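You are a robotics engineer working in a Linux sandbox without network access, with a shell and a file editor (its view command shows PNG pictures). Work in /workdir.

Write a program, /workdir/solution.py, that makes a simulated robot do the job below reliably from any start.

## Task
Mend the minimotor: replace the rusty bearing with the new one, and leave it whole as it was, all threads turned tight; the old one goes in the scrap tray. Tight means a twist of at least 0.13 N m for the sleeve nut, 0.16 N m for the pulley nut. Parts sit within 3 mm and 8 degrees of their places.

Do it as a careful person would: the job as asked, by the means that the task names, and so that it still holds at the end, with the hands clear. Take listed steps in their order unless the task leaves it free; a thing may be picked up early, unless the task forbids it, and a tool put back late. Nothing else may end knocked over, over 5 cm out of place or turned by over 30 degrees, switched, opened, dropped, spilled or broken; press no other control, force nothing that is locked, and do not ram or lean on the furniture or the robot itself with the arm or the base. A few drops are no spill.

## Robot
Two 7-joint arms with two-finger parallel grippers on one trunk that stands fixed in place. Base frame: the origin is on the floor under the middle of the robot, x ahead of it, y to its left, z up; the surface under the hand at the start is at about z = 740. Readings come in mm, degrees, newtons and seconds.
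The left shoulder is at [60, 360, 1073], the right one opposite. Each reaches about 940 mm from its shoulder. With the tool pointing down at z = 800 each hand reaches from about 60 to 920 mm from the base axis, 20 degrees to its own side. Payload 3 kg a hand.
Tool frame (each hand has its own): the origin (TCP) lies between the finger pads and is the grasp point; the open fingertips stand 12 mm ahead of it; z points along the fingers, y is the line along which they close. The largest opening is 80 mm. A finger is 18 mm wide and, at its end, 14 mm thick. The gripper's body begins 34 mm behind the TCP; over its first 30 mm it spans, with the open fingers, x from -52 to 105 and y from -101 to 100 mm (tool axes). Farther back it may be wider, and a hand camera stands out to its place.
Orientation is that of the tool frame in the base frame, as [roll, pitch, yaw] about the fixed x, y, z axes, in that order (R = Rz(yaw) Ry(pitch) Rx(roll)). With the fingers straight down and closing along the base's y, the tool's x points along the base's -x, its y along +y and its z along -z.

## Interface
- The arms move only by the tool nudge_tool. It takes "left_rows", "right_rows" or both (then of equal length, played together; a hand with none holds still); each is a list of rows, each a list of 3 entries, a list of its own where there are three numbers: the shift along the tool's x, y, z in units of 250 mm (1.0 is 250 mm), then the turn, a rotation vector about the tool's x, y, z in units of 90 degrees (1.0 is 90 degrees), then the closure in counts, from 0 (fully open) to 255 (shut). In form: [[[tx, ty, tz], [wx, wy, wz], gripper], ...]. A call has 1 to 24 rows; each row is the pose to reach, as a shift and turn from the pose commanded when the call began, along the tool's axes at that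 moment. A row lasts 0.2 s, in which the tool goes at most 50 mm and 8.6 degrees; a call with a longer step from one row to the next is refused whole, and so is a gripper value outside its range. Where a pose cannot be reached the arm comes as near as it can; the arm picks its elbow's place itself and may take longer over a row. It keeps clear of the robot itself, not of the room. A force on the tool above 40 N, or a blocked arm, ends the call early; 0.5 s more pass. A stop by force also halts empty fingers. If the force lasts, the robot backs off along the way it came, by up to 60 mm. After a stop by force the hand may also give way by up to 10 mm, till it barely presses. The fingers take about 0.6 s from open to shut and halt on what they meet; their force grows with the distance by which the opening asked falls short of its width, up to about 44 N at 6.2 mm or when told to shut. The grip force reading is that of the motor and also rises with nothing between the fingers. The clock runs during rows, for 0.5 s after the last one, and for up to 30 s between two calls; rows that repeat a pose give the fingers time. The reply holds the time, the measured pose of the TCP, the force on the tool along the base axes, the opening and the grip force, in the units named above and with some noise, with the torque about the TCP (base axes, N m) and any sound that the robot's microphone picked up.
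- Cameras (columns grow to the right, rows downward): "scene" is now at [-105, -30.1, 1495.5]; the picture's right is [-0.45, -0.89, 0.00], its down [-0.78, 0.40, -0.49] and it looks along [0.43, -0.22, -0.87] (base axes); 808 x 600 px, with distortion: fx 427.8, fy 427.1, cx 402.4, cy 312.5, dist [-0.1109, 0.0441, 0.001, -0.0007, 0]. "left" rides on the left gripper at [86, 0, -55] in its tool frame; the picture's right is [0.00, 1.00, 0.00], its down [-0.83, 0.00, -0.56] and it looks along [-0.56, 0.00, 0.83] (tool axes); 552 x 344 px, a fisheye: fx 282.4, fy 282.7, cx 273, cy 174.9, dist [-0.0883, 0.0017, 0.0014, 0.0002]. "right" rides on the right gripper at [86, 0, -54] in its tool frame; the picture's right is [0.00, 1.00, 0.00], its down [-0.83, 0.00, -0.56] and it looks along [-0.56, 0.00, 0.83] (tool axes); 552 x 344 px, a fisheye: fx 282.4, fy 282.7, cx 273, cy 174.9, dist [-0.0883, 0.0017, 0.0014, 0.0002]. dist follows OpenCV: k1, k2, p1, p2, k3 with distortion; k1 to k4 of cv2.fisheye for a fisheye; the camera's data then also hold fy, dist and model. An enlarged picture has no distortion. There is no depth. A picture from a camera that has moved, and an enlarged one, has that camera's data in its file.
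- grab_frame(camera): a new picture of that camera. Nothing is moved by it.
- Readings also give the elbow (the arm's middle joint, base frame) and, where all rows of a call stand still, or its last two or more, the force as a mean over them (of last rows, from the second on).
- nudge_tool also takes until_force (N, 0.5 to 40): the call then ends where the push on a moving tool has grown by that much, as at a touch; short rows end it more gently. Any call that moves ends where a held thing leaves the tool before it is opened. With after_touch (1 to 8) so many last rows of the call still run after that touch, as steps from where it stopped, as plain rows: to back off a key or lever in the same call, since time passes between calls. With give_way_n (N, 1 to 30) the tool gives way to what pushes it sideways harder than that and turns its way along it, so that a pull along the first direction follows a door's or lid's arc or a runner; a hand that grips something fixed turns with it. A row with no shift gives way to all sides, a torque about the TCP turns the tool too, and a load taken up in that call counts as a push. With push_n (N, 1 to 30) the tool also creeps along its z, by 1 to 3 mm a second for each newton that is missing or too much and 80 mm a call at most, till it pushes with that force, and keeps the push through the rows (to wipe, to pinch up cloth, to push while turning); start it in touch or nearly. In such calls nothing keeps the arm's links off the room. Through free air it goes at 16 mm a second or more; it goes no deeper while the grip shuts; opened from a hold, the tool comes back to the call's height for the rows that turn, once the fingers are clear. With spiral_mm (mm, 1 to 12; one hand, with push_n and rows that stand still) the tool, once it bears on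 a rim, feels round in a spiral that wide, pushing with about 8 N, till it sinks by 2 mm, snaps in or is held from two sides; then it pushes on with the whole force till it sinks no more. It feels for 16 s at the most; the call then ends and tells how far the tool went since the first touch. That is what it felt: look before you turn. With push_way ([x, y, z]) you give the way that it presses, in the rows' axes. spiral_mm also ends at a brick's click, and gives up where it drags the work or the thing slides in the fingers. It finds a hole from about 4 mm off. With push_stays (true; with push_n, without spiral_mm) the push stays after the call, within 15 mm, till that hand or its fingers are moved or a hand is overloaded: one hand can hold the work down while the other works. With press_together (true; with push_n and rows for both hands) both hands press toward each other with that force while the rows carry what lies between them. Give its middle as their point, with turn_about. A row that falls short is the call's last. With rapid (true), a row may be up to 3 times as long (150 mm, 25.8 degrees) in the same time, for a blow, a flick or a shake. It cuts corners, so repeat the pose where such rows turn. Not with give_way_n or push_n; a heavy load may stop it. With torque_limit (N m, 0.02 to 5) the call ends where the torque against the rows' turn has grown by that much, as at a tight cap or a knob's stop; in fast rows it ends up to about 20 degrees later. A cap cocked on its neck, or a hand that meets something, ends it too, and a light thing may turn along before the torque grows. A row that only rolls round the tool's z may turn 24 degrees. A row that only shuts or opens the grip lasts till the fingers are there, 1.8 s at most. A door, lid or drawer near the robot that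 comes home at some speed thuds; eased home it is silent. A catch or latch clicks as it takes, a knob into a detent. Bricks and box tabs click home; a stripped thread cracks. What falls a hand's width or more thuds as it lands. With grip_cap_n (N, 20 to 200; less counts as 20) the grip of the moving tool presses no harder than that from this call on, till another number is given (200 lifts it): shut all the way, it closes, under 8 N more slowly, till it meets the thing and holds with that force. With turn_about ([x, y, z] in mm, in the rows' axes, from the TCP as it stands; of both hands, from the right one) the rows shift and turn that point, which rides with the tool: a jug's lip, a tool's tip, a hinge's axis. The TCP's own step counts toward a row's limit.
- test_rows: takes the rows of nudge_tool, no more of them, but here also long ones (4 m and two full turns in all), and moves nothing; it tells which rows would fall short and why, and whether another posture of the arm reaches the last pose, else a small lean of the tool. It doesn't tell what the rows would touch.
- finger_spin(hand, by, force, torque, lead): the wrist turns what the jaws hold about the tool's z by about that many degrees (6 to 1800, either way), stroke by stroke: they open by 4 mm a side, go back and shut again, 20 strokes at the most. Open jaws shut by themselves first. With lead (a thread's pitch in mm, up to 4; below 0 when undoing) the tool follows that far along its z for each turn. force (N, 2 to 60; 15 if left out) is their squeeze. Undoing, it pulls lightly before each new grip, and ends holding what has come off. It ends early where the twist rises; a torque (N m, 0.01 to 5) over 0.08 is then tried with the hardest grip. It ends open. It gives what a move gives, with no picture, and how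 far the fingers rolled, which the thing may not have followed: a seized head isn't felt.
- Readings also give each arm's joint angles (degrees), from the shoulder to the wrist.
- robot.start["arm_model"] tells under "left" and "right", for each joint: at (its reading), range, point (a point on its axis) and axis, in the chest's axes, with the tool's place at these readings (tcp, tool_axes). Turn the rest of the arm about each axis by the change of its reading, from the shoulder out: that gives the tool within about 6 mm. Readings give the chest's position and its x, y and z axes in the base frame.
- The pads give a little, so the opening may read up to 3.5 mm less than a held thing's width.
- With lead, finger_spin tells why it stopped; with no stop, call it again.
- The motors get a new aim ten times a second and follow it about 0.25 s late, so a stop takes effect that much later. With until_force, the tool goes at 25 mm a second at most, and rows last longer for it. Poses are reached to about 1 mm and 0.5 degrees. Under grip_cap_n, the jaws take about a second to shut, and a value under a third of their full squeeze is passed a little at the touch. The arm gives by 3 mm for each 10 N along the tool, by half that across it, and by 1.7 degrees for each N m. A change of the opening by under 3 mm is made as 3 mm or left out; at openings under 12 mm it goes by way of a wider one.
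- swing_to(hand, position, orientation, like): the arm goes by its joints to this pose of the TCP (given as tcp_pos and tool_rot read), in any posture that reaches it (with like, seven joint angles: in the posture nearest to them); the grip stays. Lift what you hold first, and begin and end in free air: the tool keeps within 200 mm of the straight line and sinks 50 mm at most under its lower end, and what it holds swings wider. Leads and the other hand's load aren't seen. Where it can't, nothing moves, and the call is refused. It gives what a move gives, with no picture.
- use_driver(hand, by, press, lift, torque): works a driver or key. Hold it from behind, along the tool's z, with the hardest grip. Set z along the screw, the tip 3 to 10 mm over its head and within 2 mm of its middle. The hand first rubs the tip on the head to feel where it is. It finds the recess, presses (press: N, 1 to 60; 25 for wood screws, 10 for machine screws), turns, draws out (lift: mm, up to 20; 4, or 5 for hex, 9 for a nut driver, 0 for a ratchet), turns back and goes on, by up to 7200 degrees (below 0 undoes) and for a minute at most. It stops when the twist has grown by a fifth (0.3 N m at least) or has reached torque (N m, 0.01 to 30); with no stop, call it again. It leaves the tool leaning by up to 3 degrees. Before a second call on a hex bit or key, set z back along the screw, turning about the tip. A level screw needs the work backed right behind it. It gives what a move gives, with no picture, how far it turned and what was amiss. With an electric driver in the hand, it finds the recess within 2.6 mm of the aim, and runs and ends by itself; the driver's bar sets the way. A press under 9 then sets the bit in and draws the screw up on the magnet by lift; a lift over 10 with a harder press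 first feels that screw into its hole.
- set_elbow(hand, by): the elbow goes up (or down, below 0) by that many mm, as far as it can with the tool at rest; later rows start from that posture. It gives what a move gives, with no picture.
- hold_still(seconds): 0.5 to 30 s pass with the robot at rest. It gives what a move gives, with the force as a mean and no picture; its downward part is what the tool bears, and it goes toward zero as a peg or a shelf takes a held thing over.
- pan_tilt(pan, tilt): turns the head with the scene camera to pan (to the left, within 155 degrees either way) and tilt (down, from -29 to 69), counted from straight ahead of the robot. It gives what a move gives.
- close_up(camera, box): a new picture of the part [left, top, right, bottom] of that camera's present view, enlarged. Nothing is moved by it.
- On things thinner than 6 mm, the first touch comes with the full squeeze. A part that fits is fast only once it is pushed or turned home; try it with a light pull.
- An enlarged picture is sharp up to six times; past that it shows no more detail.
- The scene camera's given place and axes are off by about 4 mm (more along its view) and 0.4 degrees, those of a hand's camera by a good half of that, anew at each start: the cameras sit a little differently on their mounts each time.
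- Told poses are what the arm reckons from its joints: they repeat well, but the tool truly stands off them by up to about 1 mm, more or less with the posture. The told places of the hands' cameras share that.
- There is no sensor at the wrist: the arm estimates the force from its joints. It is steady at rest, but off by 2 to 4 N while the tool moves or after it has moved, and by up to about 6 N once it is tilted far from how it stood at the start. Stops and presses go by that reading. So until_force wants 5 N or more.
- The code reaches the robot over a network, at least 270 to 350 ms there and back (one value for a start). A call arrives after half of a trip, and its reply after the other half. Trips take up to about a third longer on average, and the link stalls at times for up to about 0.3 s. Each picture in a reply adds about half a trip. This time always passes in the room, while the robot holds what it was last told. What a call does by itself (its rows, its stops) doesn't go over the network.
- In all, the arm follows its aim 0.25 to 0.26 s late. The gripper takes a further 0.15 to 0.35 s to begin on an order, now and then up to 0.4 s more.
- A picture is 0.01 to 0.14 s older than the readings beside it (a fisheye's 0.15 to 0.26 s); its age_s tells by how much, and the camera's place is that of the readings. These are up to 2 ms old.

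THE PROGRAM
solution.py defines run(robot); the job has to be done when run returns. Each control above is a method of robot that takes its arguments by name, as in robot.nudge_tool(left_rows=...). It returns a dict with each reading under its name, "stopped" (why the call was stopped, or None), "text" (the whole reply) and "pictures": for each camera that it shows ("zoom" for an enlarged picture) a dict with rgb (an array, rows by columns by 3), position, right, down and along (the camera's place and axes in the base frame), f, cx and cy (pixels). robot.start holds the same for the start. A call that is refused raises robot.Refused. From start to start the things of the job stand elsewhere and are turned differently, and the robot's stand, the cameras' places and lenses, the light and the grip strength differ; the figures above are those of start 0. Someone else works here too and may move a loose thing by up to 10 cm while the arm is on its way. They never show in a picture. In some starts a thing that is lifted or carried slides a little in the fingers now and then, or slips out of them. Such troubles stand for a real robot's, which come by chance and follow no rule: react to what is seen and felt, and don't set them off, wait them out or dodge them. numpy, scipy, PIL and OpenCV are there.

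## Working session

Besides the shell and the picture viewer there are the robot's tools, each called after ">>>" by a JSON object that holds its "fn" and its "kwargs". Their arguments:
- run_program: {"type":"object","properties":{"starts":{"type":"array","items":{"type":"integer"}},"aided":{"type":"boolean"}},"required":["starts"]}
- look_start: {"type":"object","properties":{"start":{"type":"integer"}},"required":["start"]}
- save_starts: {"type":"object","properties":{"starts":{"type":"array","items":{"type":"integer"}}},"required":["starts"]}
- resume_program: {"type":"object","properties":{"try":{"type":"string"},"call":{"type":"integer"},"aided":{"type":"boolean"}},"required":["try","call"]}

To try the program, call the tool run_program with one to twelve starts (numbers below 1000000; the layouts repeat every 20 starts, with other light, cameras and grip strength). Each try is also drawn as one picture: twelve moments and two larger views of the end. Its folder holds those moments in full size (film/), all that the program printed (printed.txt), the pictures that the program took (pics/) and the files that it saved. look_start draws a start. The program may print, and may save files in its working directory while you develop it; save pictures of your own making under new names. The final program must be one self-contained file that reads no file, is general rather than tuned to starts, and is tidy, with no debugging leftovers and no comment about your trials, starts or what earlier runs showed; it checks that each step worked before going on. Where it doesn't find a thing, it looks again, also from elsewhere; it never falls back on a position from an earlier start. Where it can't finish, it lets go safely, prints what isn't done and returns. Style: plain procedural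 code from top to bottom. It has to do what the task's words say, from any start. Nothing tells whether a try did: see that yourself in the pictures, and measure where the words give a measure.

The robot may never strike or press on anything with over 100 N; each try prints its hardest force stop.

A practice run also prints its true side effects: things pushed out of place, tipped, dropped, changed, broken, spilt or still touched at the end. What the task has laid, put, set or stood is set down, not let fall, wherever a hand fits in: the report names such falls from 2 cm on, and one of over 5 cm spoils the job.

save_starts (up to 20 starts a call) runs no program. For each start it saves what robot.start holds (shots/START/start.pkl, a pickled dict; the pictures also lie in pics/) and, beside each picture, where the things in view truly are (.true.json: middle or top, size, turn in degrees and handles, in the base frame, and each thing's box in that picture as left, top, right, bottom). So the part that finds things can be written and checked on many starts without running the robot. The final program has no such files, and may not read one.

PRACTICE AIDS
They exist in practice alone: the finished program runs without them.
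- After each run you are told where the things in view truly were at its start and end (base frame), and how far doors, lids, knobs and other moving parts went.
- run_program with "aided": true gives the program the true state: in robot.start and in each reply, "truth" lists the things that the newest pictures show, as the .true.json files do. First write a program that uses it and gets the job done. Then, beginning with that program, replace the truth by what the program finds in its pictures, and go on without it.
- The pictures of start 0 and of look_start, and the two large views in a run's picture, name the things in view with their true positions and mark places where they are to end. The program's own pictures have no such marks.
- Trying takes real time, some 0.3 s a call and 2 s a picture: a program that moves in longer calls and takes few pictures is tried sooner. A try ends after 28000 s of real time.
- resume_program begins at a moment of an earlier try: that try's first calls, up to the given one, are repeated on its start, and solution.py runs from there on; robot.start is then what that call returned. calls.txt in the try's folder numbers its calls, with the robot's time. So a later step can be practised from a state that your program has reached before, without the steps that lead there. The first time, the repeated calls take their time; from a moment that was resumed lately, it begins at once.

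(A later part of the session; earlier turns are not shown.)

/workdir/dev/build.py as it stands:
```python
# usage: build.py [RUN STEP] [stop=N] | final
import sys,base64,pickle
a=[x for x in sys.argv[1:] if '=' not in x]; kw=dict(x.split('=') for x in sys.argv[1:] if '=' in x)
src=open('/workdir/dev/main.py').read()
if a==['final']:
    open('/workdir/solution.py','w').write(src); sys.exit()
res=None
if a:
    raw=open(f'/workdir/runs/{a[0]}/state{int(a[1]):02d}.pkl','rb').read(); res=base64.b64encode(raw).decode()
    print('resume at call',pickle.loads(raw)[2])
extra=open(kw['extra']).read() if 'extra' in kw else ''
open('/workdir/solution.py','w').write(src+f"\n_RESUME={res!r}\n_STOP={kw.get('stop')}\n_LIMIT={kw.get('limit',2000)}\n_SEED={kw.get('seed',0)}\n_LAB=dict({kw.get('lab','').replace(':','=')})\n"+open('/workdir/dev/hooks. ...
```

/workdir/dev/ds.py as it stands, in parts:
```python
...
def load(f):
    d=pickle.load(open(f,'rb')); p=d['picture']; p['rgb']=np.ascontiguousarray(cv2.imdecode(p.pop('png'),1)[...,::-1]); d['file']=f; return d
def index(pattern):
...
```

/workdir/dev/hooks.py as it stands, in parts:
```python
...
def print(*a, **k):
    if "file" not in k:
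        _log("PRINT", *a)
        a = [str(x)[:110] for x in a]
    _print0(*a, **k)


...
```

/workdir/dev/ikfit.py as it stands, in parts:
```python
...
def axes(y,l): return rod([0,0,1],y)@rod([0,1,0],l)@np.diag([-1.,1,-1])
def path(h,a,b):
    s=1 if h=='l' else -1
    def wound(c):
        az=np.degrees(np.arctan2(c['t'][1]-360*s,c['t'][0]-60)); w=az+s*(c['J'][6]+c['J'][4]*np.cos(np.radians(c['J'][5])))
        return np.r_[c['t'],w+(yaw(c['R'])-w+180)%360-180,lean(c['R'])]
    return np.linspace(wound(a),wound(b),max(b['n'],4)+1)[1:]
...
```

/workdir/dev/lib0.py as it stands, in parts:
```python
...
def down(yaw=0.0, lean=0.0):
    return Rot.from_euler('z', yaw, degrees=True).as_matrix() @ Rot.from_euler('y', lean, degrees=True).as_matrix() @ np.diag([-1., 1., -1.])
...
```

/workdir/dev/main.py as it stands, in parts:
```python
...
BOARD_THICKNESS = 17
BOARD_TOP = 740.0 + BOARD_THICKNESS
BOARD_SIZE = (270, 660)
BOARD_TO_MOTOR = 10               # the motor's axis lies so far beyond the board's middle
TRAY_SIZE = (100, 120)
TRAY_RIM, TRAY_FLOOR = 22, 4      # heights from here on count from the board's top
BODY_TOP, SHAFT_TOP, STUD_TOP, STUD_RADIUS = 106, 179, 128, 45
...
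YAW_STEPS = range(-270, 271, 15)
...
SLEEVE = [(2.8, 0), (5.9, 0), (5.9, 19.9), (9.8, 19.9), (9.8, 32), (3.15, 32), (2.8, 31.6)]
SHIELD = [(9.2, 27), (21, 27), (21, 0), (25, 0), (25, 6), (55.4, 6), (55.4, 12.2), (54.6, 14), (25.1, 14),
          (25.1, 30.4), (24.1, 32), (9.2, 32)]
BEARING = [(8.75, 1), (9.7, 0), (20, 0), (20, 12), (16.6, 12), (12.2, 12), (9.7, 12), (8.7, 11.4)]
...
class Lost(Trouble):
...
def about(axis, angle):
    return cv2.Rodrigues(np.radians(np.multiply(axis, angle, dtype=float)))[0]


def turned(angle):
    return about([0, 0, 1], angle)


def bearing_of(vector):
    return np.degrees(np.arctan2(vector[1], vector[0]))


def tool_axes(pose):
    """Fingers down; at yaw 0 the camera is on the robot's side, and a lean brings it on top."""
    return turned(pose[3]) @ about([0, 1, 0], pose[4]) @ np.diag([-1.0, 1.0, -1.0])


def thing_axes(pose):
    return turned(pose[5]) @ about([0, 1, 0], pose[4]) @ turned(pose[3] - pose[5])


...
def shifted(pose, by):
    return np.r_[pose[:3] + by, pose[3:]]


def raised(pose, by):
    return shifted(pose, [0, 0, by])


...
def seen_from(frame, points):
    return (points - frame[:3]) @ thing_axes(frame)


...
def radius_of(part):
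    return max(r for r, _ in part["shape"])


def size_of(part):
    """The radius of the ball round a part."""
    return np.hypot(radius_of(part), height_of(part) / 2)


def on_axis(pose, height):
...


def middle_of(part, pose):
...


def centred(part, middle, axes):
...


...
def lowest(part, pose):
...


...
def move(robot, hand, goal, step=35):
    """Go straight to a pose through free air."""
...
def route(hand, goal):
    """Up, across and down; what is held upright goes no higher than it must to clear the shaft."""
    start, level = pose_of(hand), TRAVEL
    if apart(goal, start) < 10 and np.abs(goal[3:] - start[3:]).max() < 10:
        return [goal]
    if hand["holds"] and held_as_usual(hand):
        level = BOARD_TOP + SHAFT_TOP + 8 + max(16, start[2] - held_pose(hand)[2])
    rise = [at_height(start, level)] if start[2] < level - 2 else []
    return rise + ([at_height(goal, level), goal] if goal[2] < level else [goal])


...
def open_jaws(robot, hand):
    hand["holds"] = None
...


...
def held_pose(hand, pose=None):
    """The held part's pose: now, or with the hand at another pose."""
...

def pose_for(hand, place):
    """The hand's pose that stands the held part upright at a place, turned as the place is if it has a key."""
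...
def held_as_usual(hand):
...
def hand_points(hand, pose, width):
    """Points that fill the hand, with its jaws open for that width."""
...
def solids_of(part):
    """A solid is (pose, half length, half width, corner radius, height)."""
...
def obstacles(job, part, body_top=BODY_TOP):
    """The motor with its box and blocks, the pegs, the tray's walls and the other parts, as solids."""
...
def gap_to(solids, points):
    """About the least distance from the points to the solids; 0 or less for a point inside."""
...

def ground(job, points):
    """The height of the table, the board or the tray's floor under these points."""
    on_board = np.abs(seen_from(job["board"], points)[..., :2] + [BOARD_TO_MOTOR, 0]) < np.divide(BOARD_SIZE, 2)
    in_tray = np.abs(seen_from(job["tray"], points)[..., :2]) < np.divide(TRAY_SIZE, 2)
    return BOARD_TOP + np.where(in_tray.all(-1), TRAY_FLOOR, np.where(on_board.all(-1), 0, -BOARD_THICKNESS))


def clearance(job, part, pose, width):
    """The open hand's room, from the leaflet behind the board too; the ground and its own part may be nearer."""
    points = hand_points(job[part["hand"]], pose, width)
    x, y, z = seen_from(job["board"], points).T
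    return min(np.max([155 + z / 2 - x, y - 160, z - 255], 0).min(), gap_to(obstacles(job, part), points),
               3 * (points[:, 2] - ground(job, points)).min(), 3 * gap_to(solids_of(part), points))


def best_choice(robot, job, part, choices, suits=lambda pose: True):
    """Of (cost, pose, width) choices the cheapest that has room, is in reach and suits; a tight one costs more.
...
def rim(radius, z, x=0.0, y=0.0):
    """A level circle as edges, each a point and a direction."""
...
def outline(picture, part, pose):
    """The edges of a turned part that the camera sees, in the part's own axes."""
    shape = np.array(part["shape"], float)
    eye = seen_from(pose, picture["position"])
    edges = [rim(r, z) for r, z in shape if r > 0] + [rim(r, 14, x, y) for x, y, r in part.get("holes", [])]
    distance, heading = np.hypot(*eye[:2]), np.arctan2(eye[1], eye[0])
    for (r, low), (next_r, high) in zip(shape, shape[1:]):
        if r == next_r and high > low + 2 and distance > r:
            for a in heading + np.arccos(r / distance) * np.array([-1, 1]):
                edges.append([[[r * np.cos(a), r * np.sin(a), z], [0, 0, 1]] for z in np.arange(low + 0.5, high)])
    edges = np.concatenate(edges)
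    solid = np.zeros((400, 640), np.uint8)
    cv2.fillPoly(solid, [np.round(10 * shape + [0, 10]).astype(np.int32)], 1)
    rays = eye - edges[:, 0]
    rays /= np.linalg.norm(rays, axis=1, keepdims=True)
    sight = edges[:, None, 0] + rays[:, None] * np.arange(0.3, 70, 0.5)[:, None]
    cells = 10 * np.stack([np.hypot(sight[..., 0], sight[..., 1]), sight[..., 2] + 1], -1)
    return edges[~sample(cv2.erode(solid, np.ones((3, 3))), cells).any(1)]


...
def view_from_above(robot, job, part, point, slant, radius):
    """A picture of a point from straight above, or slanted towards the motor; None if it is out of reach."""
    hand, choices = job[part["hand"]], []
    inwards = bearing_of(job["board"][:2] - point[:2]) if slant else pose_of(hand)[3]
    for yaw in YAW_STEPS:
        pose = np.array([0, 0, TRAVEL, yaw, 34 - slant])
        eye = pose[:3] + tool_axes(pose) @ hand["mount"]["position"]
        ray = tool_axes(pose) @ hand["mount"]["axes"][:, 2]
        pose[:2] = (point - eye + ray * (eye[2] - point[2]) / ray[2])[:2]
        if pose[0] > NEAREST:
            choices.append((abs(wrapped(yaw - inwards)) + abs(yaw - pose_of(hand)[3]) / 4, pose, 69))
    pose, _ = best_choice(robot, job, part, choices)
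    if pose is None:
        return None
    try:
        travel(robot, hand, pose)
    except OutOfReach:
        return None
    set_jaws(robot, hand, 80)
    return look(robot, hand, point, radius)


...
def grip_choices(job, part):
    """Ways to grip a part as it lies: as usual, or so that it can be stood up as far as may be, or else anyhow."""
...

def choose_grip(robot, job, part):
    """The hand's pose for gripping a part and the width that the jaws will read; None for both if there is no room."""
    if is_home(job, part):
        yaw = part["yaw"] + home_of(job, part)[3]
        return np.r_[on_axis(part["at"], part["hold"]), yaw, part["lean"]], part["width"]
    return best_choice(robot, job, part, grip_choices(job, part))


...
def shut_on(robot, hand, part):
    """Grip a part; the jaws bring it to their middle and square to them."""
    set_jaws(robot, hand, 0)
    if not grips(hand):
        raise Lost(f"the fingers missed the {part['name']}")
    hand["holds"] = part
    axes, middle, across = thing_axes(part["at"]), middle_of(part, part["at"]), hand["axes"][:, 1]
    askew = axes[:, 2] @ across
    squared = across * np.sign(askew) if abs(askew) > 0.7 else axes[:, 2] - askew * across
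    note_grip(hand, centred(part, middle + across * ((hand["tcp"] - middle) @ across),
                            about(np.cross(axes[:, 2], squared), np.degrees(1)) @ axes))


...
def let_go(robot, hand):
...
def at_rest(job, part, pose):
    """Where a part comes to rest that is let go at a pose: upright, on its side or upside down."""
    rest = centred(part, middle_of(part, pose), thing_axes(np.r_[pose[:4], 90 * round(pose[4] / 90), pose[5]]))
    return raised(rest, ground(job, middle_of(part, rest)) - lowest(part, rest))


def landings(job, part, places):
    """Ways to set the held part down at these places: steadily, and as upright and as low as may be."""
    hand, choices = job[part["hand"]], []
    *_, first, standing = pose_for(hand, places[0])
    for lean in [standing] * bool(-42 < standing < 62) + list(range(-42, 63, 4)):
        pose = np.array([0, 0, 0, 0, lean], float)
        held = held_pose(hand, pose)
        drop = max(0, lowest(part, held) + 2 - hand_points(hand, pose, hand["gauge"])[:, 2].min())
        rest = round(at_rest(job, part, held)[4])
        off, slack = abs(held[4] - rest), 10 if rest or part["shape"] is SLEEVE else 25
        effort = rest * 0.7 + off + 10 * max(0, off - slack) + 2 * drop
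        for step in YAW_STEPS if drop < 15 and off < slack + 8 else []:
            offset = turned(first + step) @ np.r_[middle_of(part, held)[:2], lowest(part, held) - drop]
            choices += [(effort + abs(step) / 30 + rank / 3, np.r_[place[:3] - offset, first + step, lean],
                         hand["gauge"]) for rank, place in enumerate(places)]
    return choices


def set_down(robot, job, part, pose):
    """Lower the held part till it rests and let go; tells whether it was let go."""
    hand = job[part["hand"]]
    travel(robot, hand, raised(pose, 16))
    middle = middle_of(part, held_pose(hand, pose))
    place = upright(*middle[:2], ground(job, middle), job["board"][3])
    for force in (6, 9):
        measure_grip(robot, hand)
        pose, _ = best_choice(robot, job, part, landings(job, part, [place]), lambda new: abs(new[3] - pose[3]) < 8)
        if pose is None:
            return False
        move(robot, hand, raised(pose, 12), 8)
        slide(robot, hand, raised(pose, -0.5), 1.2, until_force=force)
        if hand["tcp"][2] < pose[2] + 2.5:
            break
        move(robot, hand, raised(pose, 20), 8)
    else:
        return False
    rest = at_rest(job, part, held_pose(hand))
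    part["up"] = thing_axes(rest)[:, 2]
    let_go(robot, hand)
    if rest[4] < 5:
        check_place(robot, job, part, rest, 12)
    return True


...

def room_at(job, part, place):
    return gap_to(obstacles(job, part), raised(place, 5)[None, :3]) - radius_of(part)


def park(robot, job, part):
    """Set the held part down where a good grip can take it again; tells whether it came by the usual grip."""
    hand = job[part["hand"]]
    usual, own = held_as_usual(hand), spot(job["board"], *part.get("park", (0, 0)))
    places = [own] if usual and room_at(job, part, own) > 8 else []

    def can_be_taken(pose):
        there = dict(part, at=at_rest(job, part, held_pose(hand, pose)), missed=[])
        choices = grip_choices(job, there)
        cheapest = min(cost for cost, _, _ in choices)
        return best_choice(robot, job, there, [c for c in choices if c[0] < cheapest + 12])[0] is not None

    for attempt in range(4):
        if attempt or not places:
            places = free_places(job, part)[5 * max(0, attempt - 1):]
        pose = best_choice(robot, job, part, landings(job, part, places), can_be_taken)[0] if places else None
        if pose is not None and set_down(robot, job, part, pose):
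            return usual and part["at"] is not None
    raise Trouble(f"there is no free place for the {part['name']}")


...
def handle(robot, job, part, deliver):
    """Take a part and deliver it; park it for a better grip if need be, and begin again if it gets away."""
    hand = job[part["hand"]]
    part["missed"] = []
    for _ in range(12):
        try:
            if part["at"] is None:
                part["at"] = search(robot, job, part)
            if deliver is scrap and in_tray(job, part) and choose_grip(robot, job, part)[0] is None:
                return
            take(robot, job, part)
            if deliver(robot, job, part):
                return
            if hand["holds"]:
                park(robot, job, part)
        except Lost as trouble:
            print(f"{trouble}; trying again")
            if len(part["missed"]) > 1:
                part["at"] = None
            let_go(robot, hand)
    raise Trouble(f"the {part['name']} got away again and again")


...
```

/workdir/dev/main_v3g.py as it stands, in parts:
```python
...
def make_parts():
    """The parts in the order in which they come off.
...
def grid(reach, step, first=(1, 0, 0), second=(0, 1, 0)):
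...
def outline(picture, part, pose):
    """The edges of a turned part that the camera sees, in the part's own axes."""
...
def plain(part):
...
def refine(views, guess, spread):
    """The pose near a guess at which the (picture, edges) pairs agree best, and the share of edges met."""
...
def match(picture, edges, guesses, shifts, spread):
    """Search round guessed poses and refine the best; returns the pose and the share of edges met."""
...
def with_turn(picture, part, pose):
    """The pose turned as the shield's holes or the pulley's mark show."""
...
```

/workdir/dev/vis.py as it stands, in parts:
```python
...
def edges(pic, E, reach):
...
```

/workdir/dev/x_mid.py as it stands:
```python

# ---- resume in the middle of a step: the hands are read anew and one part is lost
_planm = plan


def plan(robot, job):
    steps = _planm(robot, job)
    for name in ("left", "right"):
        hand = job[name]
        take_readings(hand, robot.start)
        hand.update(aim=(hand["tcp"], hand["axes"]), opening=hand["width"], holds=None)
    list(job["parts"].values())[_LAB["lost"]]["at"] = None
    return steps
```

```bash
cd /workdir && python3 - <<'E'
s=open('dev/main.py').read()
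def rep(a,b):
    global s
    assert s.count(a)==1,(s.count(a),a)
    s=s.replace(a,b)
rep('''SHIELD = [(9.2, 27), (21, 27), (21, 0), (25, 0), (25, 6), (55.4, 6), (55.4, 12.2), (54.6, 14), (25.1, 14),
          (25.1, 30.4), (24.1, 32), (9.2, 32)]''','''SHIELD = [(9.2, 22), (20.2, 22), (20.2, 6), (49.2, 6), (49.2, 0), (52, 0), (52, 6), (55.4, 6), (55.4, 12.2),
          (54.6, 14), (25.1, 14), (25.1, 30.4), (24.1, 32), (9.2, 32)]''')
rep('''    edges = [rim(r, z) for r, z in shape if r > 0] + [rim(r, 14, x, y) for x, y, r in part.get("holes", [])]
''','''    edges = [rim(r, z) for r, z in shape if r > 0]
    edges += [rim(r, 14 if eye[2] > 10 else 6, x, y) for x, y, r in part.get("holes", [])]
''')
open('dev/main.py','w').write(s)
E
sed -n 1,60p dev/ds.py | head -60; grep -n "def _save\|pickle.dump" -A6 dev/hooks.py | head -60
```

```text
import sys,re,glob,pickle; sys.path.insert(0,'/workdir/dev')
import numpy as np, cv2
import main as M
np.set_printoptions(precision=2, suppress=True, linewidth=200)
def load(f):
    d=pickle.load(open(f,'rb')); p=d['picture']; p['rgb']=np.ascontiguousarray(cv2.imdecode(p.pop('png'),1)[...,::-1]); d['file']=f; return d
def index(pattern):
    out=[]
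    for run in sorted(glob.glob(f'/workdir/runs/{pattern}')):
        part=None; step=None
        for l in open(run+'/log.txt'):
            m=re.search(r'===== (\d+)',l)
            if m: step=int(m[1])
            m=re.search(r'> (sight|measure_grip) (left|right) ([a-z ]+)',l)
            if m: part=m[3].strip()
            m=re.search(r'> sight_pin \w+ \(([\d.]+),',l)
            if m: part='pin'+m[1]
            m=re.search(r'match (m\d+) (\w+) met ([\d.]+)',l)
            if m: out.append(dict(file=f'{run}/{m[1]}.pkl',who=m[2],part=part if m[2] not in('calibrate','sight_motor') else None,met=float(m[3]),step=step))
    return out
def overlay(p,edges,pose,out=None):
    im=np.ascontiguousarray(p['rgb'][...,::-1]).copy()
    for u,v in M.project(p,M.placed(edges,pose)[:,0]):
        cv2.circle(im,(int(u*16),int(v*16)),16,(0,255,0),-1,cv2.LINE_AA,4)
    if out: cv2.imwrite(out,im)
    return im
110:    _pickle.dump(dict(picture=_keep(picture), edges=edges, guess=guess, pose=pose, met=met, who=who, part=part), open(f"m{_D['pic']:03d}.pkl", "wb"))
111-    _log(f"match m{_D['pic']:03d} {who} met {met:.2f} pose", pose, "off", pose - guess, f"cpu {_time.process_time() - t:.1f}")
112-    if _D["truth"]:
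113-        near = [x for x in _D["truth"] if "centre" in x and np.linalg.norm(np.array(x["centre"][:2]) - pose[:2]) < 10]
114-        _log("   truth", [(x["name"], x["centre"], x.get("yaw")) for x in near if "board" not in x["name"]])
115-    return pose, met
116-
--
138:        _pickle.dump(dict(picture=_keep(p), who="view", part=part["name"], point=point, slant=slant, truth=_D["truth"], board=job["board"], tray=job["tray"],
139-                          ats={n: q["at"] for n, q in job["parts"].items()}), open(f"m{_D['pic']:03d}.pkl", "wb"))
140-        _log(f"view m{_D['pic']:03d} slant {slant} rel", point[:3] - job["board"][:3], _true_ones(part["name"]))
141-    return p
142-
143-
144-def sightings(robot, job, part, point):
--
194:            _pickle.dump((i, state, _D["n"]), open(f"state{i:02d}.pkl", "wb"))
195-            _log("=====", i, what)
196-            step()
197-            if i == 0:
198-                _log("lens", job["left"]["lens"], job["right"]["lens"], "motor", job["left"]["motor"], job["right"]["motor"])
199-        return what, g
200-    return [wrap(i, w, s) for i, (w, s) in enumerate(_plan0(robot, job))][first:]
```

```bash
cd /workdir && cat > /tmp/shmet.py <<'E'
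import sys; sys.path.insert(0,'/workdir/dev')
from ds import *
import importlib.util
sp=importlib.util.spec_from_file_location('old','/workdir/dev/main_v3g.py'); O=importlib.util.module_from_spec(sp); sp.loader.exec_module(O)
res={}
for e in index('03[47]_*'):
    if e['part']!='end shield' or e['who'] not in('sight','measure_grip'): continue
    d=load(e['file']); p=d['picture']; row=[]
    for X in (O,M):
        part=X.make_parts()['end shield']; guess=d['guess']
        if e['who']=='sight':
            pose,_=X.match(p,X.outline(p,X.plain(part),guess),[guess],X.grid(6,0.4),X.LEVEL)
            pose=X.with_turn(p,part,np.r_[pose[:2],guess[2:]]); _,met=X.refine([(p,X.outline(p,part,pose))],pose,X.LEVEL)
        else:
            pose,met=X.match(p,X.outline(p,part,guess),[guess],X.grid(2,0.2,*p['axes'].T[:2]),(5,5,5,2,2,3))
        row.append((pose,met))
    res.setdefault((e['who'],e['step'],guess[2]>800),[]).append([row[0][1],row[1][1],*(row[1][0]-row[0][0])[:5]])
for k,v in sorted(res.items()):
    v=np.array(v); print(k,len(v),'old',v[:,0].min().round(2),v[:,0].mean().round(2),'new',v[:,1].min().round(2),v[:,1].mean().round(2),'shift mean',v[:,2:].mean(0),'max',np.abs(v[:,2:]).max(0))
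E
timeout 570 python3 /tmp/shmet.py
```

```text
('measure_grip', 6, np.False_) 23 old 0.56 0.62 new 0.59 0.65 shift mean [ 0.    0.    0.04  0.   -0.01] max [0.   0.01 0.05 0.01 0.1 ]
('measure_grip', 11, np.True_) 77 old 0.43 0.48 new 0.44 0.5 shift mean [-0.01 -0.    0.07 -0.   -0.04] max [0.05 0.05 0.22 0.01 0.24]
('sight', 6, np.False_) 24 old 0.58 0.68 new 0.63 0.71 shift mean [0.   0.01 0.01 0.   0.  ] max [0.01 0.02 0.02 0.01 0.  ]
('sight', 6, np.True_) 23 old 0.42 0.57 new 0.41 0.56 shift mean [ 0.01  0.01  0.   -0.   -0.  ] max [0.04 0.07 0.02 0.02 0.  ]
('sight', 11, np.False_) 26 old 0.08 0.63 new 0.07 0.67 shift mean [-0.03  0.01  0.01 -6.89  0.  ] max [  0.75   0.77   0.02 151.21   0.  ]
('sight', 11, np.True_) 22 old 0.48 0.57 new 0.46 0.57 shift mean [-0.  0.  0. -0. -0.] max [0.01 0.02 0.01 0.01 0.  ]
```

```bash
cd /workdir && python3 - <<'E'
s=open('dev/main.py').read()
def rep(a,b):
    global s
    assert s.count(a)==1,(s.count(a),a)
    s=s.replace(a,b)
rep('''    if hand["holds"] and held_as_usual(hand):
        level = BOARD_TOP + SHAFT_TOP + 8 + max(16, start[2] - held_pose(hand)[2])
''','''    if hand["holds"]:
        hangs = start[2] - held_pose(hand)[2] if held_as_usual(hand) else max(43, size_of(hand["holds"]))
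        level = BOARD_TOP + SHAFT_TOP + 8 + max(16, hangs)
''')
rep('''def clearance(job, part, pose, width):
    """The open hand's room, from the leaflet behind the board too; the ground and its own part may be nearer."""
    points = hand_points(job[part["hand"]], pose, width)
    x, y, z = seen_from(job["board"], points).T
    return min(np.max([155 + z / 2 - x, y - 160, z - 255], 0).min(), gap_to(obstacles(job, part), points),
               3 * (points[:, 2] - ground(job, points)).min(), 3 * gap_to(solids_of(part), points))
''','''def free_gap(job, part, points):
    """The least distance from the points to the obstacles and to the leaflet that leans behind the board."""
    x, y, z = seen_from(job["board"], points).T
    return min(np.max([155 + z / 2 - x, y - 160, z - 255], 0).min(), gap_to(obstacles(job, part), points))


def clearance(job, part, pose, width):
    """The open hand's room; the ground and its own part may be nearer than the rest."""
    points = hand_points(job[part["hand"]], pose, width)
    return min(free_gap(job, part, points), 3 * (points[:, 2] - ground(job, points)).min(),
               3 * gap_to(solids_of(part), points))


def room_at(job, part, place):
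    """How far a part that stands at a place keeps from other things and from the board's edges."""
    to_edge = abs(inside_board(job, place[:3]))
    return min(free_gap(job, part, raised(place, 5)[None, :3]), to_edge) - radius_of(part)
''')
rep('''def room_at(job, part, place):
    return gap_to(obstacles(job, part), raised(place, 5)[None, :3]) - radius_of(part)


''','')
rep('''def ground(job, points):
    """The height of the table, the board or the tray's floor under these points."""
    on_board = np.abs(seen_from(job["board"], points)[..., :2] + [BOARD_TO_MOTOR, 0]) < np.divide(BOARD_SIZE, 2)
    in_tray = np.abs(seen_from(job["tray"], points)[..., :2]) < np.divide(TRAY_SIZE, 2)
    return BOARD_TOP + np.where(in_tray.all(-1), TRAY_FLOOR, np.where(on_board.all(-1), 0, -BOARD_THICKNESS))
''','''def inside_board(job, points):
    from_middle = np.abs(seen_from(job["board"], points)[..., :2] + [BOARD_TO_MOTOR, 0])
    return (np.divide(BOARD_SIZE, 2) - from_middle).min(-1)


def ground(job, points):
    """The height of the table, the board or the tray's floor under these points."""
    over_tray = (np.abs(seen_from(job["tray"], points)[..., :2]) < np.divide(TRAY_SIZE, 2)).all(-1)
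    return BOARD_TOP + np.where(over_tray, TRAY_FLOOR, np.where(inside_board(job, points) > 0, 0, -BOARD_THICKNESS))
''')
rep('''def choose_grip(robot, job, part):''','''def wall_grips(part):
    """Ways to grip the upside-down shield between its bore and its rim, leaning so that it can be tipped over."""
    choices = []
    for yaw in YAW_STEPS:
        ahead, aside, up = thing_axes(part["at"])[:, 2] @ turned(yaw)
        for side in (1, -1) if abs(aside) < 0.07 else ():
            point = on_axis(part["at"], 2) + turned(yaw) @ [-2.5, 36 * side, 0]
            choices.append((abs(yaw) / 30, np.r_[point, yaw, bearing_of([-up, -ahead]) - 38], 38))
    return choices


def choose_grip(robot, job, part):''')
rep('''    return best_choice(robot, job, part, grip_choices(job, part))
''','''    if part["shape"] is SHIELD and part["at"][4] > 140:
        return best_choice(robot, job, dict(part, at=None), wall_grips(part))
    return best_choice(robot, job, part, grip_choices(job, part))
''')
rep('''    """Grip a part; the jaws bring it to their middle and square to them."""''','''    """Grip a part; the jaws square it to them, and bring it to their middle unless they have it by a wall."""''')
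rep('''    askew = axes[:, 2] @ across
''','''    askew, aside = axes[:, 2] @ across, (hand["tcp"] - middle) @ across
''')
rep('''middle + across * ((hand["tcp"] - middle) @ across),''','''middle + across * aside * (abs(aside) < 20),''')
rep('''    """Where a part comes to rest that is let go at a pose: upright, on its side or upside down."""
    rest = centred(part, middle_of(part, pose), thing_axes(np.r_[pose[:4], 90 * round(pose[4] / 90), pose[5]]))
    return''','''    """Where a part ends that is let go at a pose and tips over its lowest edge: upright, lying or upside down."""
    tilt = 180 * (pose[4] > 80) if part["shape"] is SHIELD else 90 * round(pose[4] / 90)
    before, after = (turned(pose[5]) @ about([0, 1, 0], angle) for angle in (pose[4], tilt))
    edge = min(([r, 0, z] for r, z in part["shape"]), key=lambda corner: before[2] @ corner)
    rest = np.r_[pose[:3] + (before - after) @ edge, pose[3], tilt, pose[5]]
    return''')
rep('''    hand, choices = job[part["hand"]], []
    *_, first, standing = pose_for(hand, places[0])
    for lean in [standing] * bool(-42 < standing < 62) + list(range(-42, 63, 4)):''','''    hand, choices, tips = job[part["hand"]], [], part["shape"] is SHIELD
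    *_, first, standing = pose_for(hand, places[0])
    for lean in [standing] * bool(-42 < standing < 62) + list(range(-42, 71 if tips else 63, 4)):''')
rep('''        rest = round(at_rest(job, part, held)[4])
        off, slack = abs(held[4] - rest), 10 if rest or part["shape"] is SLEEVE else 25
        effort = rest * 0.7 + off + 10 * max(0, off - slack) + 2 * drop
''','''        rest = at_rest(job, part, held)
        off, slack = abs(held[4] - rest[4]), 10 if rest[4] or part["shape"] is SLEEVE else 70 if tips else 25
        effort = rest[4] * 0.7 + off + 10 * max(0, off - slack) + 2 * drop
''')
rep('''np.r_[middle_of(part, held)[:2], lowest(part, held) - drop]''','''np.r_[middle_of(part, rest)[:2], lowest(part, held) - drop]''')
rep('''    middle = middle_of(part, held_pose(hand, pose))
    place =''','''    middle = middle_of(part, at_rest(job, part, held_pose(hand, pose)))
    place =''')
rep('''    part["up"] = thing_axes(rest)[:, 2]
    let_go(robot, hand)
''','''    part["up"] = thing_axes(rest)[:, 2]
    if leans_on_fingers(hand, pose):
        open_jaws(robot, hand)
        move(robot, hand, drawn_back(pose), 3)
    let_go(robot, hand)
''')
rep('''def set_down(robot, job, part, pose):''','''def leans_on_fingers(hand, pose):
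    return hand["holds"]["shape"] is SHIELD and held_pose(hand, pose)[4] > 40


def drawn_back(pose):
    return shifted(pose, -90 * tool_axes(pose)[:, 2])


def set_down(robot, job, part, pose):''')
rep('''    def can_be_taken(pose):
''','''    def can_be_taken(pose):
        if leans_on_fingers(hand, pose) and clearance(job, part, drawn_back(pose), hand["gauge"]) < 2:
            return False
''')
rep('''    def can_be_taken(pose):''','''    def suits(pose):''')
rep('''landings(job, part, places), can_be_taken)''','''landings(job, part, places), suits)''')
open('dev/main.py','w').write(s)
E
grep -n "can_be_taken\|room_at" dev/hooks.py; awk 'length>120' dev/main.py; python3 dev/build.py 039_start213 11 stop=12 extra=dev/x_mid.py lab=lost:5 limit=1900
```

```text
resume at call 534
```

>>> {"fn": "resume_program", "kwargs": {"try": "039_start213", "call": 547, "aided": true}}

```text
start 213: the program ran to its end; ended at 1476 s after 354 calls; force stops 0; side effects: rebuild shield was dropped, not set down; rebuild bearing was dropped, not set down; rebuild worn was dropped, not set down; rebuild top was dropped, not set down; picture: runs/041_start213/film.png
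truly, at the start (base frame, mm): end shield middle [455.0, 195.0, 871.0], turned -90.0 degrees; drive pulley middle [455.0, 195.0, 911.0], turned -90.0 degrees; new bearing middle [528.0, 94.0, 763.0], turned -155.0 degrees; sleeve nut middle [455.0, 240.0, 885.0], turned -90.0 degrees; sleeve nut middle [455.0, 150.0, 885.0], turned -90.0 degrees; pulley nut middle [455.0, 195.0, 931.0], turned -90.0 degrees; rebuild scrap top [450.0, -60.0, 761.0], turned -90.0 degrees; scrap tray middle [450.0, -60.0, 768.0], turned -90.0 degrees; minimotor leaflet middle [751.0, 9.0, 873.0], turned -97.0 degrees; minimotor body middle [467.0, 195.0, 846.0], turned -90.0 degrees
truly, at the end (base frame, mm): end shield middle [530.0, 354.0, 773.0], turned -20.0 degrees; shaft collar middle [482.0, 439.0, 763.0], turned -85.0 degrees; drive pulley middle [420.0, 476.0, 769.0], turned -90.0 degrees; new bearing middle [455.0, 196.0, 871.0], turned 158.0 degrees; sleeve nut middle [365.0, 484.0, 767.0], turned -67.0 degrees; sleeve nut middle [400.0, 351.0, 766.0], turned 32.0 degrees; pulley nut middle [555.0, 446.0, 764.0], turned 136.0 degrees; rusty bearing middle [445.0, -58.0, 767.0], turned -135.0 degrees; rebuild scrap top [450.0, -60.0, 761.0], turned -90.0 degrees; crumpled work shirt middle [678.0, 682.0, 786.0], its own corners (two of the hem, then the upper outer ends) [[636.0, 584.0, 742.0], [654.0, 615.0, 741.0], [718.0, 585.0, 771.0], [704.0, 586.0, 744.0]], the middle of its top edge [700.0, 740.0, 819.0], 13% lying open; shop towel middle [696.0, -332.0, 756.0], its own corners [[722.0, -354.0, 741.0], [756.0, -265.0, 772.0], [716.0, -225.0, 741.0], [597.0, -439.0, 741.0]], 27% lying open; scrap tray middle [450.0, -60.0, 768.0], turned -90.0 degrees
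the end shield doesn't stand where it was put; trying again
the end shield doesn't stand where it was put; trying again
the end shield doesn't stand where it was put; trying again
the end shield slipped out; trying again
Stopped: there is no free place for the end shield. Not done: put back the end shield, put back the right slee
calls 888 clock 1475.8
```

```bash
cd /workdir; python3 dev/story.py 041_start213 540 900 | cut -c1-1500; python3 dev/lg.py 041_start213 560 625 2 | grep -vE "^\S+ \S+ (view|SIGHTING|truth)" | sed -E 's/ M \[[^]]*\]//; s/ j7 .*E \[[^]]*\]//' | cut -c1-200 | head -70
```

```text
562 1014.0 . l 9r [491.6, 263.4, 986.6] [179.9, -5.9, 60.0] F [1.5, -1.4, -0.5] w 79.8 g 0.1
565 1021.3 . l 5r [504.0, 231.7, 986.7] [-179.9, -34.0, 59.8] F [0.4, 0.7, -1.4] w 79.8 g 0.1
568 1031.4 . l 8r [582.0, 437.7, 986.9] [180.0, -5.9, 60.1] F [1.6, 0.0, -0.4] w 79.8 g 0.0
569 1031.4 < search [543.87 368.3 789. 125.96 180. -128.1]
569 1031.4 > take end shield
569 1031.4 > go_over end shield
569 1031.4 > choose_grip end shield
572 1031.4 < choose_grip ([516.65 391.99 787. 45. -38.],38)
573 1038.8 . l 1r [582.0, 437.6, 987.1] [180.0, -6.0, 60.1] F [1.6, 0.2, -0.1] w 48.6 g 0.0
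574 1043.8 . l 20r [522.8, 395.7, 987.4] [-179.7, 34.2, -149.7] F [1.0, 0.9, 0.1] w 48.6 g 0.0
575 1045.3 . l 3r [516.4, 392.2, 986.7] [179.9, 38.2, -135.1] F [0.6, 1.4, -2.0] w 48.6 g 0.0
576 1047.3 . l 6r [516.2, 392.1, 822.6] [179.9, 37.8, -135.0] F [0.4, 0.5, 0.7] w 48.6 g 0.1
576 1047.3 > sight left end shield [543.87 368.3 789. 125.96 180. -128.1]
577 1047.3 match m012 sight met 0.60 pose [543.55 367.64 788.9 114.55 180. -133.8] off [-0.32 -0.67 -0.1 -11.41 -0. -5.7] cpu 0.1
577 1047.3 match m013 with_turn met 0.47 pose [543.5 367.45 788.98 130.38 180. -132.79] off [-0.06 -0.18 -0.02 4.42 0. -4.69] cpu 0.0
577 1047.3 < sight [543.5 367.45 788.98 130.38 180. -132.79]
577 1047.3 < go_over [516.27 391.14 786.98 45. -38.]
578 1049.4 . l 3r [516.3, 391.2, 812.1] [179.9, 37.8, -135.0] F [1.0, 1.5, 0.5] w 48.6 g 0.1
579 1052.3 . l 10r {'until_force': 8} [516.1, 390.9, 786.4] [-179.7, 38.2, -134.8] F [1.3, 1.2, -0.3] w 48.6 g 0.0
580 1054.2 . l 1r [516.1, 391.3, 787.3] [-179.7, 38.0, -134.6] F [1.4, 1.0, 0.1] w 37.4 g 41.8
581 1056.1 . l 5r {'until_force': 30} [516.3, 391.1, 792.2] [179.9, 37.9, -134.9] F [0.1, 2.3, -3.5] w 36.4 g 37.3
582 1057.5 . l 3r {'until_force': 15} [516.5, 391.5, 801.1] [179.8, 37.8, -134.9] F [0.7, 0.6, -3.4] w 36.4 g 36.7
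582 1057.5 > fit end shield
582 1057.5 < fit False
582 1057.5 > park end shield
584 1057.5 > set_down end shield [484.06 307.42 810.56 98.79 70.]
585 1061.8 . l 12r [515.2, 390.9, 1001.8] [-180.0, 38.2, -135.0] F [0.7, 0.4, -4.9] w 36.4 g 36.7
586 1066.1 . l 17r [484.6, 307.6, 1001.0] [179.7, -69.9, -81.1] F [2.3, -5.2, -4.1] w 36.4 g 36.8
587 1069.0 . l 10r [484.0, 306.6, 825.9] [179.7, -69.8, -81.2] F [0.5, -2.8, -1.9] w 36.4 g 36.8
587 1069.0 > measure_grip left
588 1069.0 match m014 measure_grip met 0.49 pose [522.1 313.22 824.53 177.34 70.72 -84.85] off [2.42 0.54 1.42 -2.27 -1.47 -3.41] cpu 0.1
588 1069.0 match m015 measure_grip met 0.29 pose [522.27 304.56 818.74 178.94 61.8 -82.82] off [2.59 -8.12 -4.37 -0.67 -10.4 -1.37] cpu 0.4
588 1069.0 < measure_grip True
590 1071.6 . l 2r [480.0, 307.9, 820.5] [-179.4, -70.3, -81.9] F [1.4, -4.0, -2.1] w 36.4 g 36.8
591 1074.9 . l 12r {'until_force': 6} [479.8, 307.7, 808.6] [-179.6, -70.3, -81.2] F [2.8, -4.2, 0.6] w 36.4 g 36.5
592 1076.4 . l 1r [479.8, 308.0, 807.8] [-179.8, -69.8, -81.1] F [2.8, -3.4, 0.7] w 48.3 g 0.0
593 1081.2 . l 20r [471.5, 361.4, 828.0] [179.6, -69.8, -81.0] F [3.1, -3.9, -2.1] w 48.3 g 0.1
594 1084.5 . l 12r [466.8, 391.9, 839.3] [179.6, -69.8, -81.0] F [2.3, -4.4, -2.1] w 48.3 g 0.0
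595 1086.2 . l 4r [466.4, 391.6, 874.3] [-179.7, -70.1, -81.5] F [2.6, -5.1, -2.1] w 48.3 g 0.0
595 1086.2 > check_place end shield [514.74 345.61 757. 178.19 0. -84.29] 12
595 1086.2 > sight left end shield [514.74 345.61 757. 178.19 0. -84.29]
596 1086.2 match m016 sight met 0.05 pose [515.15 349.46 757. 178.19 0. -162.08] off [0.42 3.85 0. -0. 0. -77.79] cpu 0.1
596 1086.2 match m017 with_turn met 0.05 pose [514.34 349.53 757. -172.9 0. -156.38] off [-0.81 0.07 -0. -351.09 0. -72.09] cpu 0.1
596 1086.2 > search end shield
598 1089.2 . l 5r [466.1, 391.6, 987.2] [180.0, -70.0, -81.2] F [2.5, -3.1, -2.1] w 48.3 g 0.0
599 1091.3 . l 6r [457.4, 430.6, 986.9] [-179.6, -34.0, -75.3] F [1.6, -1.0, -1.7] w 48.3 g 0.1 ['heard: thud']
600 1092.7 . l 1r [457.5, 430.6, 986.9] [-179.6, -34.0, -75.3] F [1.4, -0.8, -1.6] w 80.1 g 0.0
603 1107.5 . l 20r [475.5, 429.3, 987.0] [-179.9, -11.6, 128.8] F [1.6, -0.1, 0.0] w 80.1 g 0.1
604 1109.6 . l 6r [480.4, 429.0, 987.4] [-179.9, -5.8, 90.0] F [1.7, 1.8, -0.1] w 80.1 g 0.0
605 1109.6 < search [481.28 360.85 789. -144.95 180. 123.46]
605 1109.6 ! check_place Lost the end shield doesn't stand where it was put
605 1109.6 ! set_down Lost the end shield doesn't stand where it was put
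605 1109.6 ! park Lost the end shield doesn't stand where it was put
605 1109.6 PRINT the end shield doesn't stand where it was put; trying again
606 1118.2 . l 1r [480.4, 429.0, 987.4] [-179.9, -5.8, 90.1] F [1.8, 1.7, 0.0] w 49.0 g 0.0
607 1119.8 . l 4r [480.5, 429.3, 1022.4] [-179.9, -5.8, 90.1] F [0.4, -0.9, -0.8] w 49.0 g 0.0
607 1119.8 > take end shield
607 1119.8 > go_over end shield
607 1119.8 > choose_grip end shield
609 1119.8 < choose_grip ([488.18 396.27 787. -15. -38.],38)
610 1123.9 . l 12r [488.7, 395.9, 986.6] [179.9, 38.0, 164.9] F [0.7, -0.1, -0.7] w 49.0 g 0.1
611 1126.0 . l 6r [487.9, 396.5, 822.1] [179.9, 38.1, 164.9] F [0.0, -0.4, -1.5] w 49.0 g 0.0
611 1126.0 > sight left end shield [481.28 360.85 789. -144.95 180. 123.46]
612 1126.0 match m020 sight met 0.62 pose [480.55 360.55 788.75 -138.96 180. 126.46] off [-0.73 -0.3 -0.25 5.99 -0. 3.] cpu 0.1
612 1126.0 match m021 with_turn met 0.50 pose [479.29 360.44 788.94 -147.44 180. 115.86] off [-1.26 -0.11 -0.07 -2.49 -0. -7.61] cpu 0.1
612 1126.0 < sight [479.29 360.44 788.94 -147.44 180. 115.86]
612 1126.0 < go_over [486.19 395.86 786.94 -15. -38.]
613 1128.1 . l 3r [486.1, 396.6, 812.0] [179.9, 38.1, 164.9] F [-0.3, -0.5, -1.3] w 49.0 g 0.1
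614 1131.0 . l 10r {'until_force': 8} [486.2, 395.7, 787.2] [179.9, 38.1, 164.9] F [0.7, -1.5, -1.3] w 49.0 g 0.1
615 1132.8 . l 1r [486.4, 395.9, 787.9] [-179.6, 38.0, 165.2] F [1.7, -1.5, 3.4] w 36.8 g 41.5Traceback (most recent call last):
  File "/workdir/dev/story.py", line 15, in <module>
    if float(m[2])>0.2: out.append(f'{m[1]} {m[2]} @{rel(m[4])} t{float(m[3].split()[4]):.0f}/{float(m[3].split()[5]):.0f}')
                                                     ~~~^^^^^^
  File "/workdir/dev/story.py", line 11, in rel
    v=[float(x) for x in t.split()]; return ','.join(f'{x-(B[i] if i<3 else 0):.0f}' for i,x in enumerate(v))
                                            ~~~~~~~~^^^^^^^^^^^^^^^^^^^^^^^^^^^^^^^^^^^^^^^^^^^^^^^^^^^^^^^^^
  File "/workdir/dev/story.py", line 11, in <genexpr>
    v=[float(x) for x in t.split()]; return ','.join(f'{x-(B[i] if i<3 else 0):.0f}' for i,x in enumerate(v))
                                                           ~^^^
TypeError: 'NoneType' object is not subscriptable
```

```bash
cd /workdir && echo natural; cat runs/03[247]_*/printed.txt runs/040_*/printed.txt runs/02[0-9]_*/printed.txt 2>/dev/null | grep -E "slipped" | sort | uniq -c | sort -rn | head -12; ls -d runs/03[247]_* runs/040_* | wc -l; echo forced; grep -h "FORCED DROP end shield" runs/03*/log.txt | wc -l; grep -lE "tilt', 1[4-8][0-9]" runs/03*/log.txt | while read f; do grep -E "end shield'.*tilt', 1[4-8][0-9]" $f | head -1 | cut -c1-60 | sed "s|^|$f |"; done; grep -h "FORCED DROP end shield" runs/03*/log.txt | sed -E 's/.*\[ *([-0-9.]+) +([-0-9.]+) +([-0-9.]+) *\].*/\1 \2 \3/' | awk '{r=sqrt($1*$1+$2*$2); if (r>12 && r<115) n++} END {print n, "in the tumbling zone"}'
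```

```text
natural
     19 the left sleeve nut slipped out; trying again
     13 the pulley slipped out; trying again
     11 the right sleeve nut slipped out; trying again
     11 the end shield slipped out; trying again
     10 the collar slipped out; trying again
      6 the pulley nut slipped out; trying again
      3 the rusty bearing slipped out; trying again
      1 the new bearing slipped out; trying again
48
forced
14
runs/039_start213/log.txt  551  940.6     view m076 slant 0 rel [  0.   0. 150.] [('en
1 in the tumbling zone
```

```bash
cd /workdir && python3 - <<'E'
s=open('dev/main.py').read()
def rep(a,b):
    global s
    assert s.count(a)==1,(s.count(a),a)
    s=s.replace(a,b)
rep('''def drawn_back(pose):
    return shifted(pose, -90 * tool_axes(pose)[:, 2])
''','''def drawn_back(pose, by):
    """A pose farther back and so steep that the shield slides off the finger in its bore."""
    return np.r_[pose[:3] + by * turned(pose[3])[:, 0], pose[3], 35]
''')
rep('''        move(robot, hand, drawn_back(pose), 3)
''','''        for by in (8, 100):
            move(robot, hand, drawn_back(pose, by), 3)
''')
rep('drawn_back(pose), hand','drawn_back(pose, 100), hand')
open('dev/main.py','w').write(s)
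E
sed -i 's/^    v=\[float(x) for x in t.split()\]; return/    global B\n    B=B if B is not None else [0,0,0]\n    v=[float(x) for x in t.split()]; return/' dev/story.py
python3 dev/build.py 039_start213 11 stop=12 extra=dev/x_mid.py lab=lost:5 limit=1180
```

```text
resume at call 534
```

>>> {"fn": "resume_program", "kwargs": {"try": "039_start213", "call": 547, "aided": true}}

```text
start 213: the program ran to its end; ended at 1094 s after 70 calls; force stops 0; side effects: rebuild shield was dropped, not set down; rebuild bearing was dropped, not set down; rebuild worn was dropped, not set down; rebuild top was dropped, not set down; picture: runs/042_start213/film.png
truly, at the start (base frame, mm): end shield middle [455.0, 195.0, 871.0], turned -90.0 degrees; drive pulley middle [455.0, 195.0, 911.0], turned -90.0 degrees; new bearing middle [528.0, 94.0, 763.0], turned -155.0 degrees; sleeve nut middle [455.0, 240.0, 885.0], turned -90.0 degrees; sleeve nut middle [455.0, 150.0, 885.0], turned -90.0 degrees; pulley nut middle [455.0, 195.0, 931.0], turned -90.0 degrees; rebuild scrap top [450.0, -60.0, 761.0], turned -90.0 degrees; scrap tray middle [450.0, -60.0, 768.0], turned -90.0 degrees; minimotor leaflet middle [751.0, 9.0, 873.0], turned -97.0 degrees; minimotor body middle [467.0, 195.0, 846.0], turned -90.0 degrees
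truly, at the end (base frame, mm): end shield middle [455.0, 196.0, 871.0], turned -90.0 degrees; shaft collar middle [480.0, 437.0, 763.0], turned -90.0 degrees; drive pulley middle [420.0, 476.0, 769.0], turned -90.0 degrees; new bearing middle [455.0, 196.0, 871.0], turned 158.0 degrees; sleeve nut middle [425.0, 401.0, 773.0], turned 34.0 degrees; sleeve nut middle [405.0, 355.0, 766.0], turned 30.0 degrees; pulley nut middle [555.0, 446.0, 764.0], turned 136.0 degrees; rusty bearing middle [445.0, -58.0, 767.0], turned -135.0 degrees; rebuild scrap top [450.0, -60.0, 761.0], turned -90.0 degrees; minimotor body middle [467.0, 196.0, 846.0], turned -90.0 degrees; bearing kit board middle [445.0, 195.0, 763.0], turned -90.0 degrees; scrap tray middle [450.0, -60.0, 768.0], turned -90.0 degrees; minimotor leaflet middle [751.0, 9.0, 873.0], turned -97.0 degrees; shop towel middle [696.0, -332.0, 756.0], its own corners [[722.0, -354.0, 741.0], [756.0, -265.0, 772.0], [716.0, -225.0, 741.0], [597.0, -439.0, 741.0]], 27% lying open
calls 604 clock 1093.1
```

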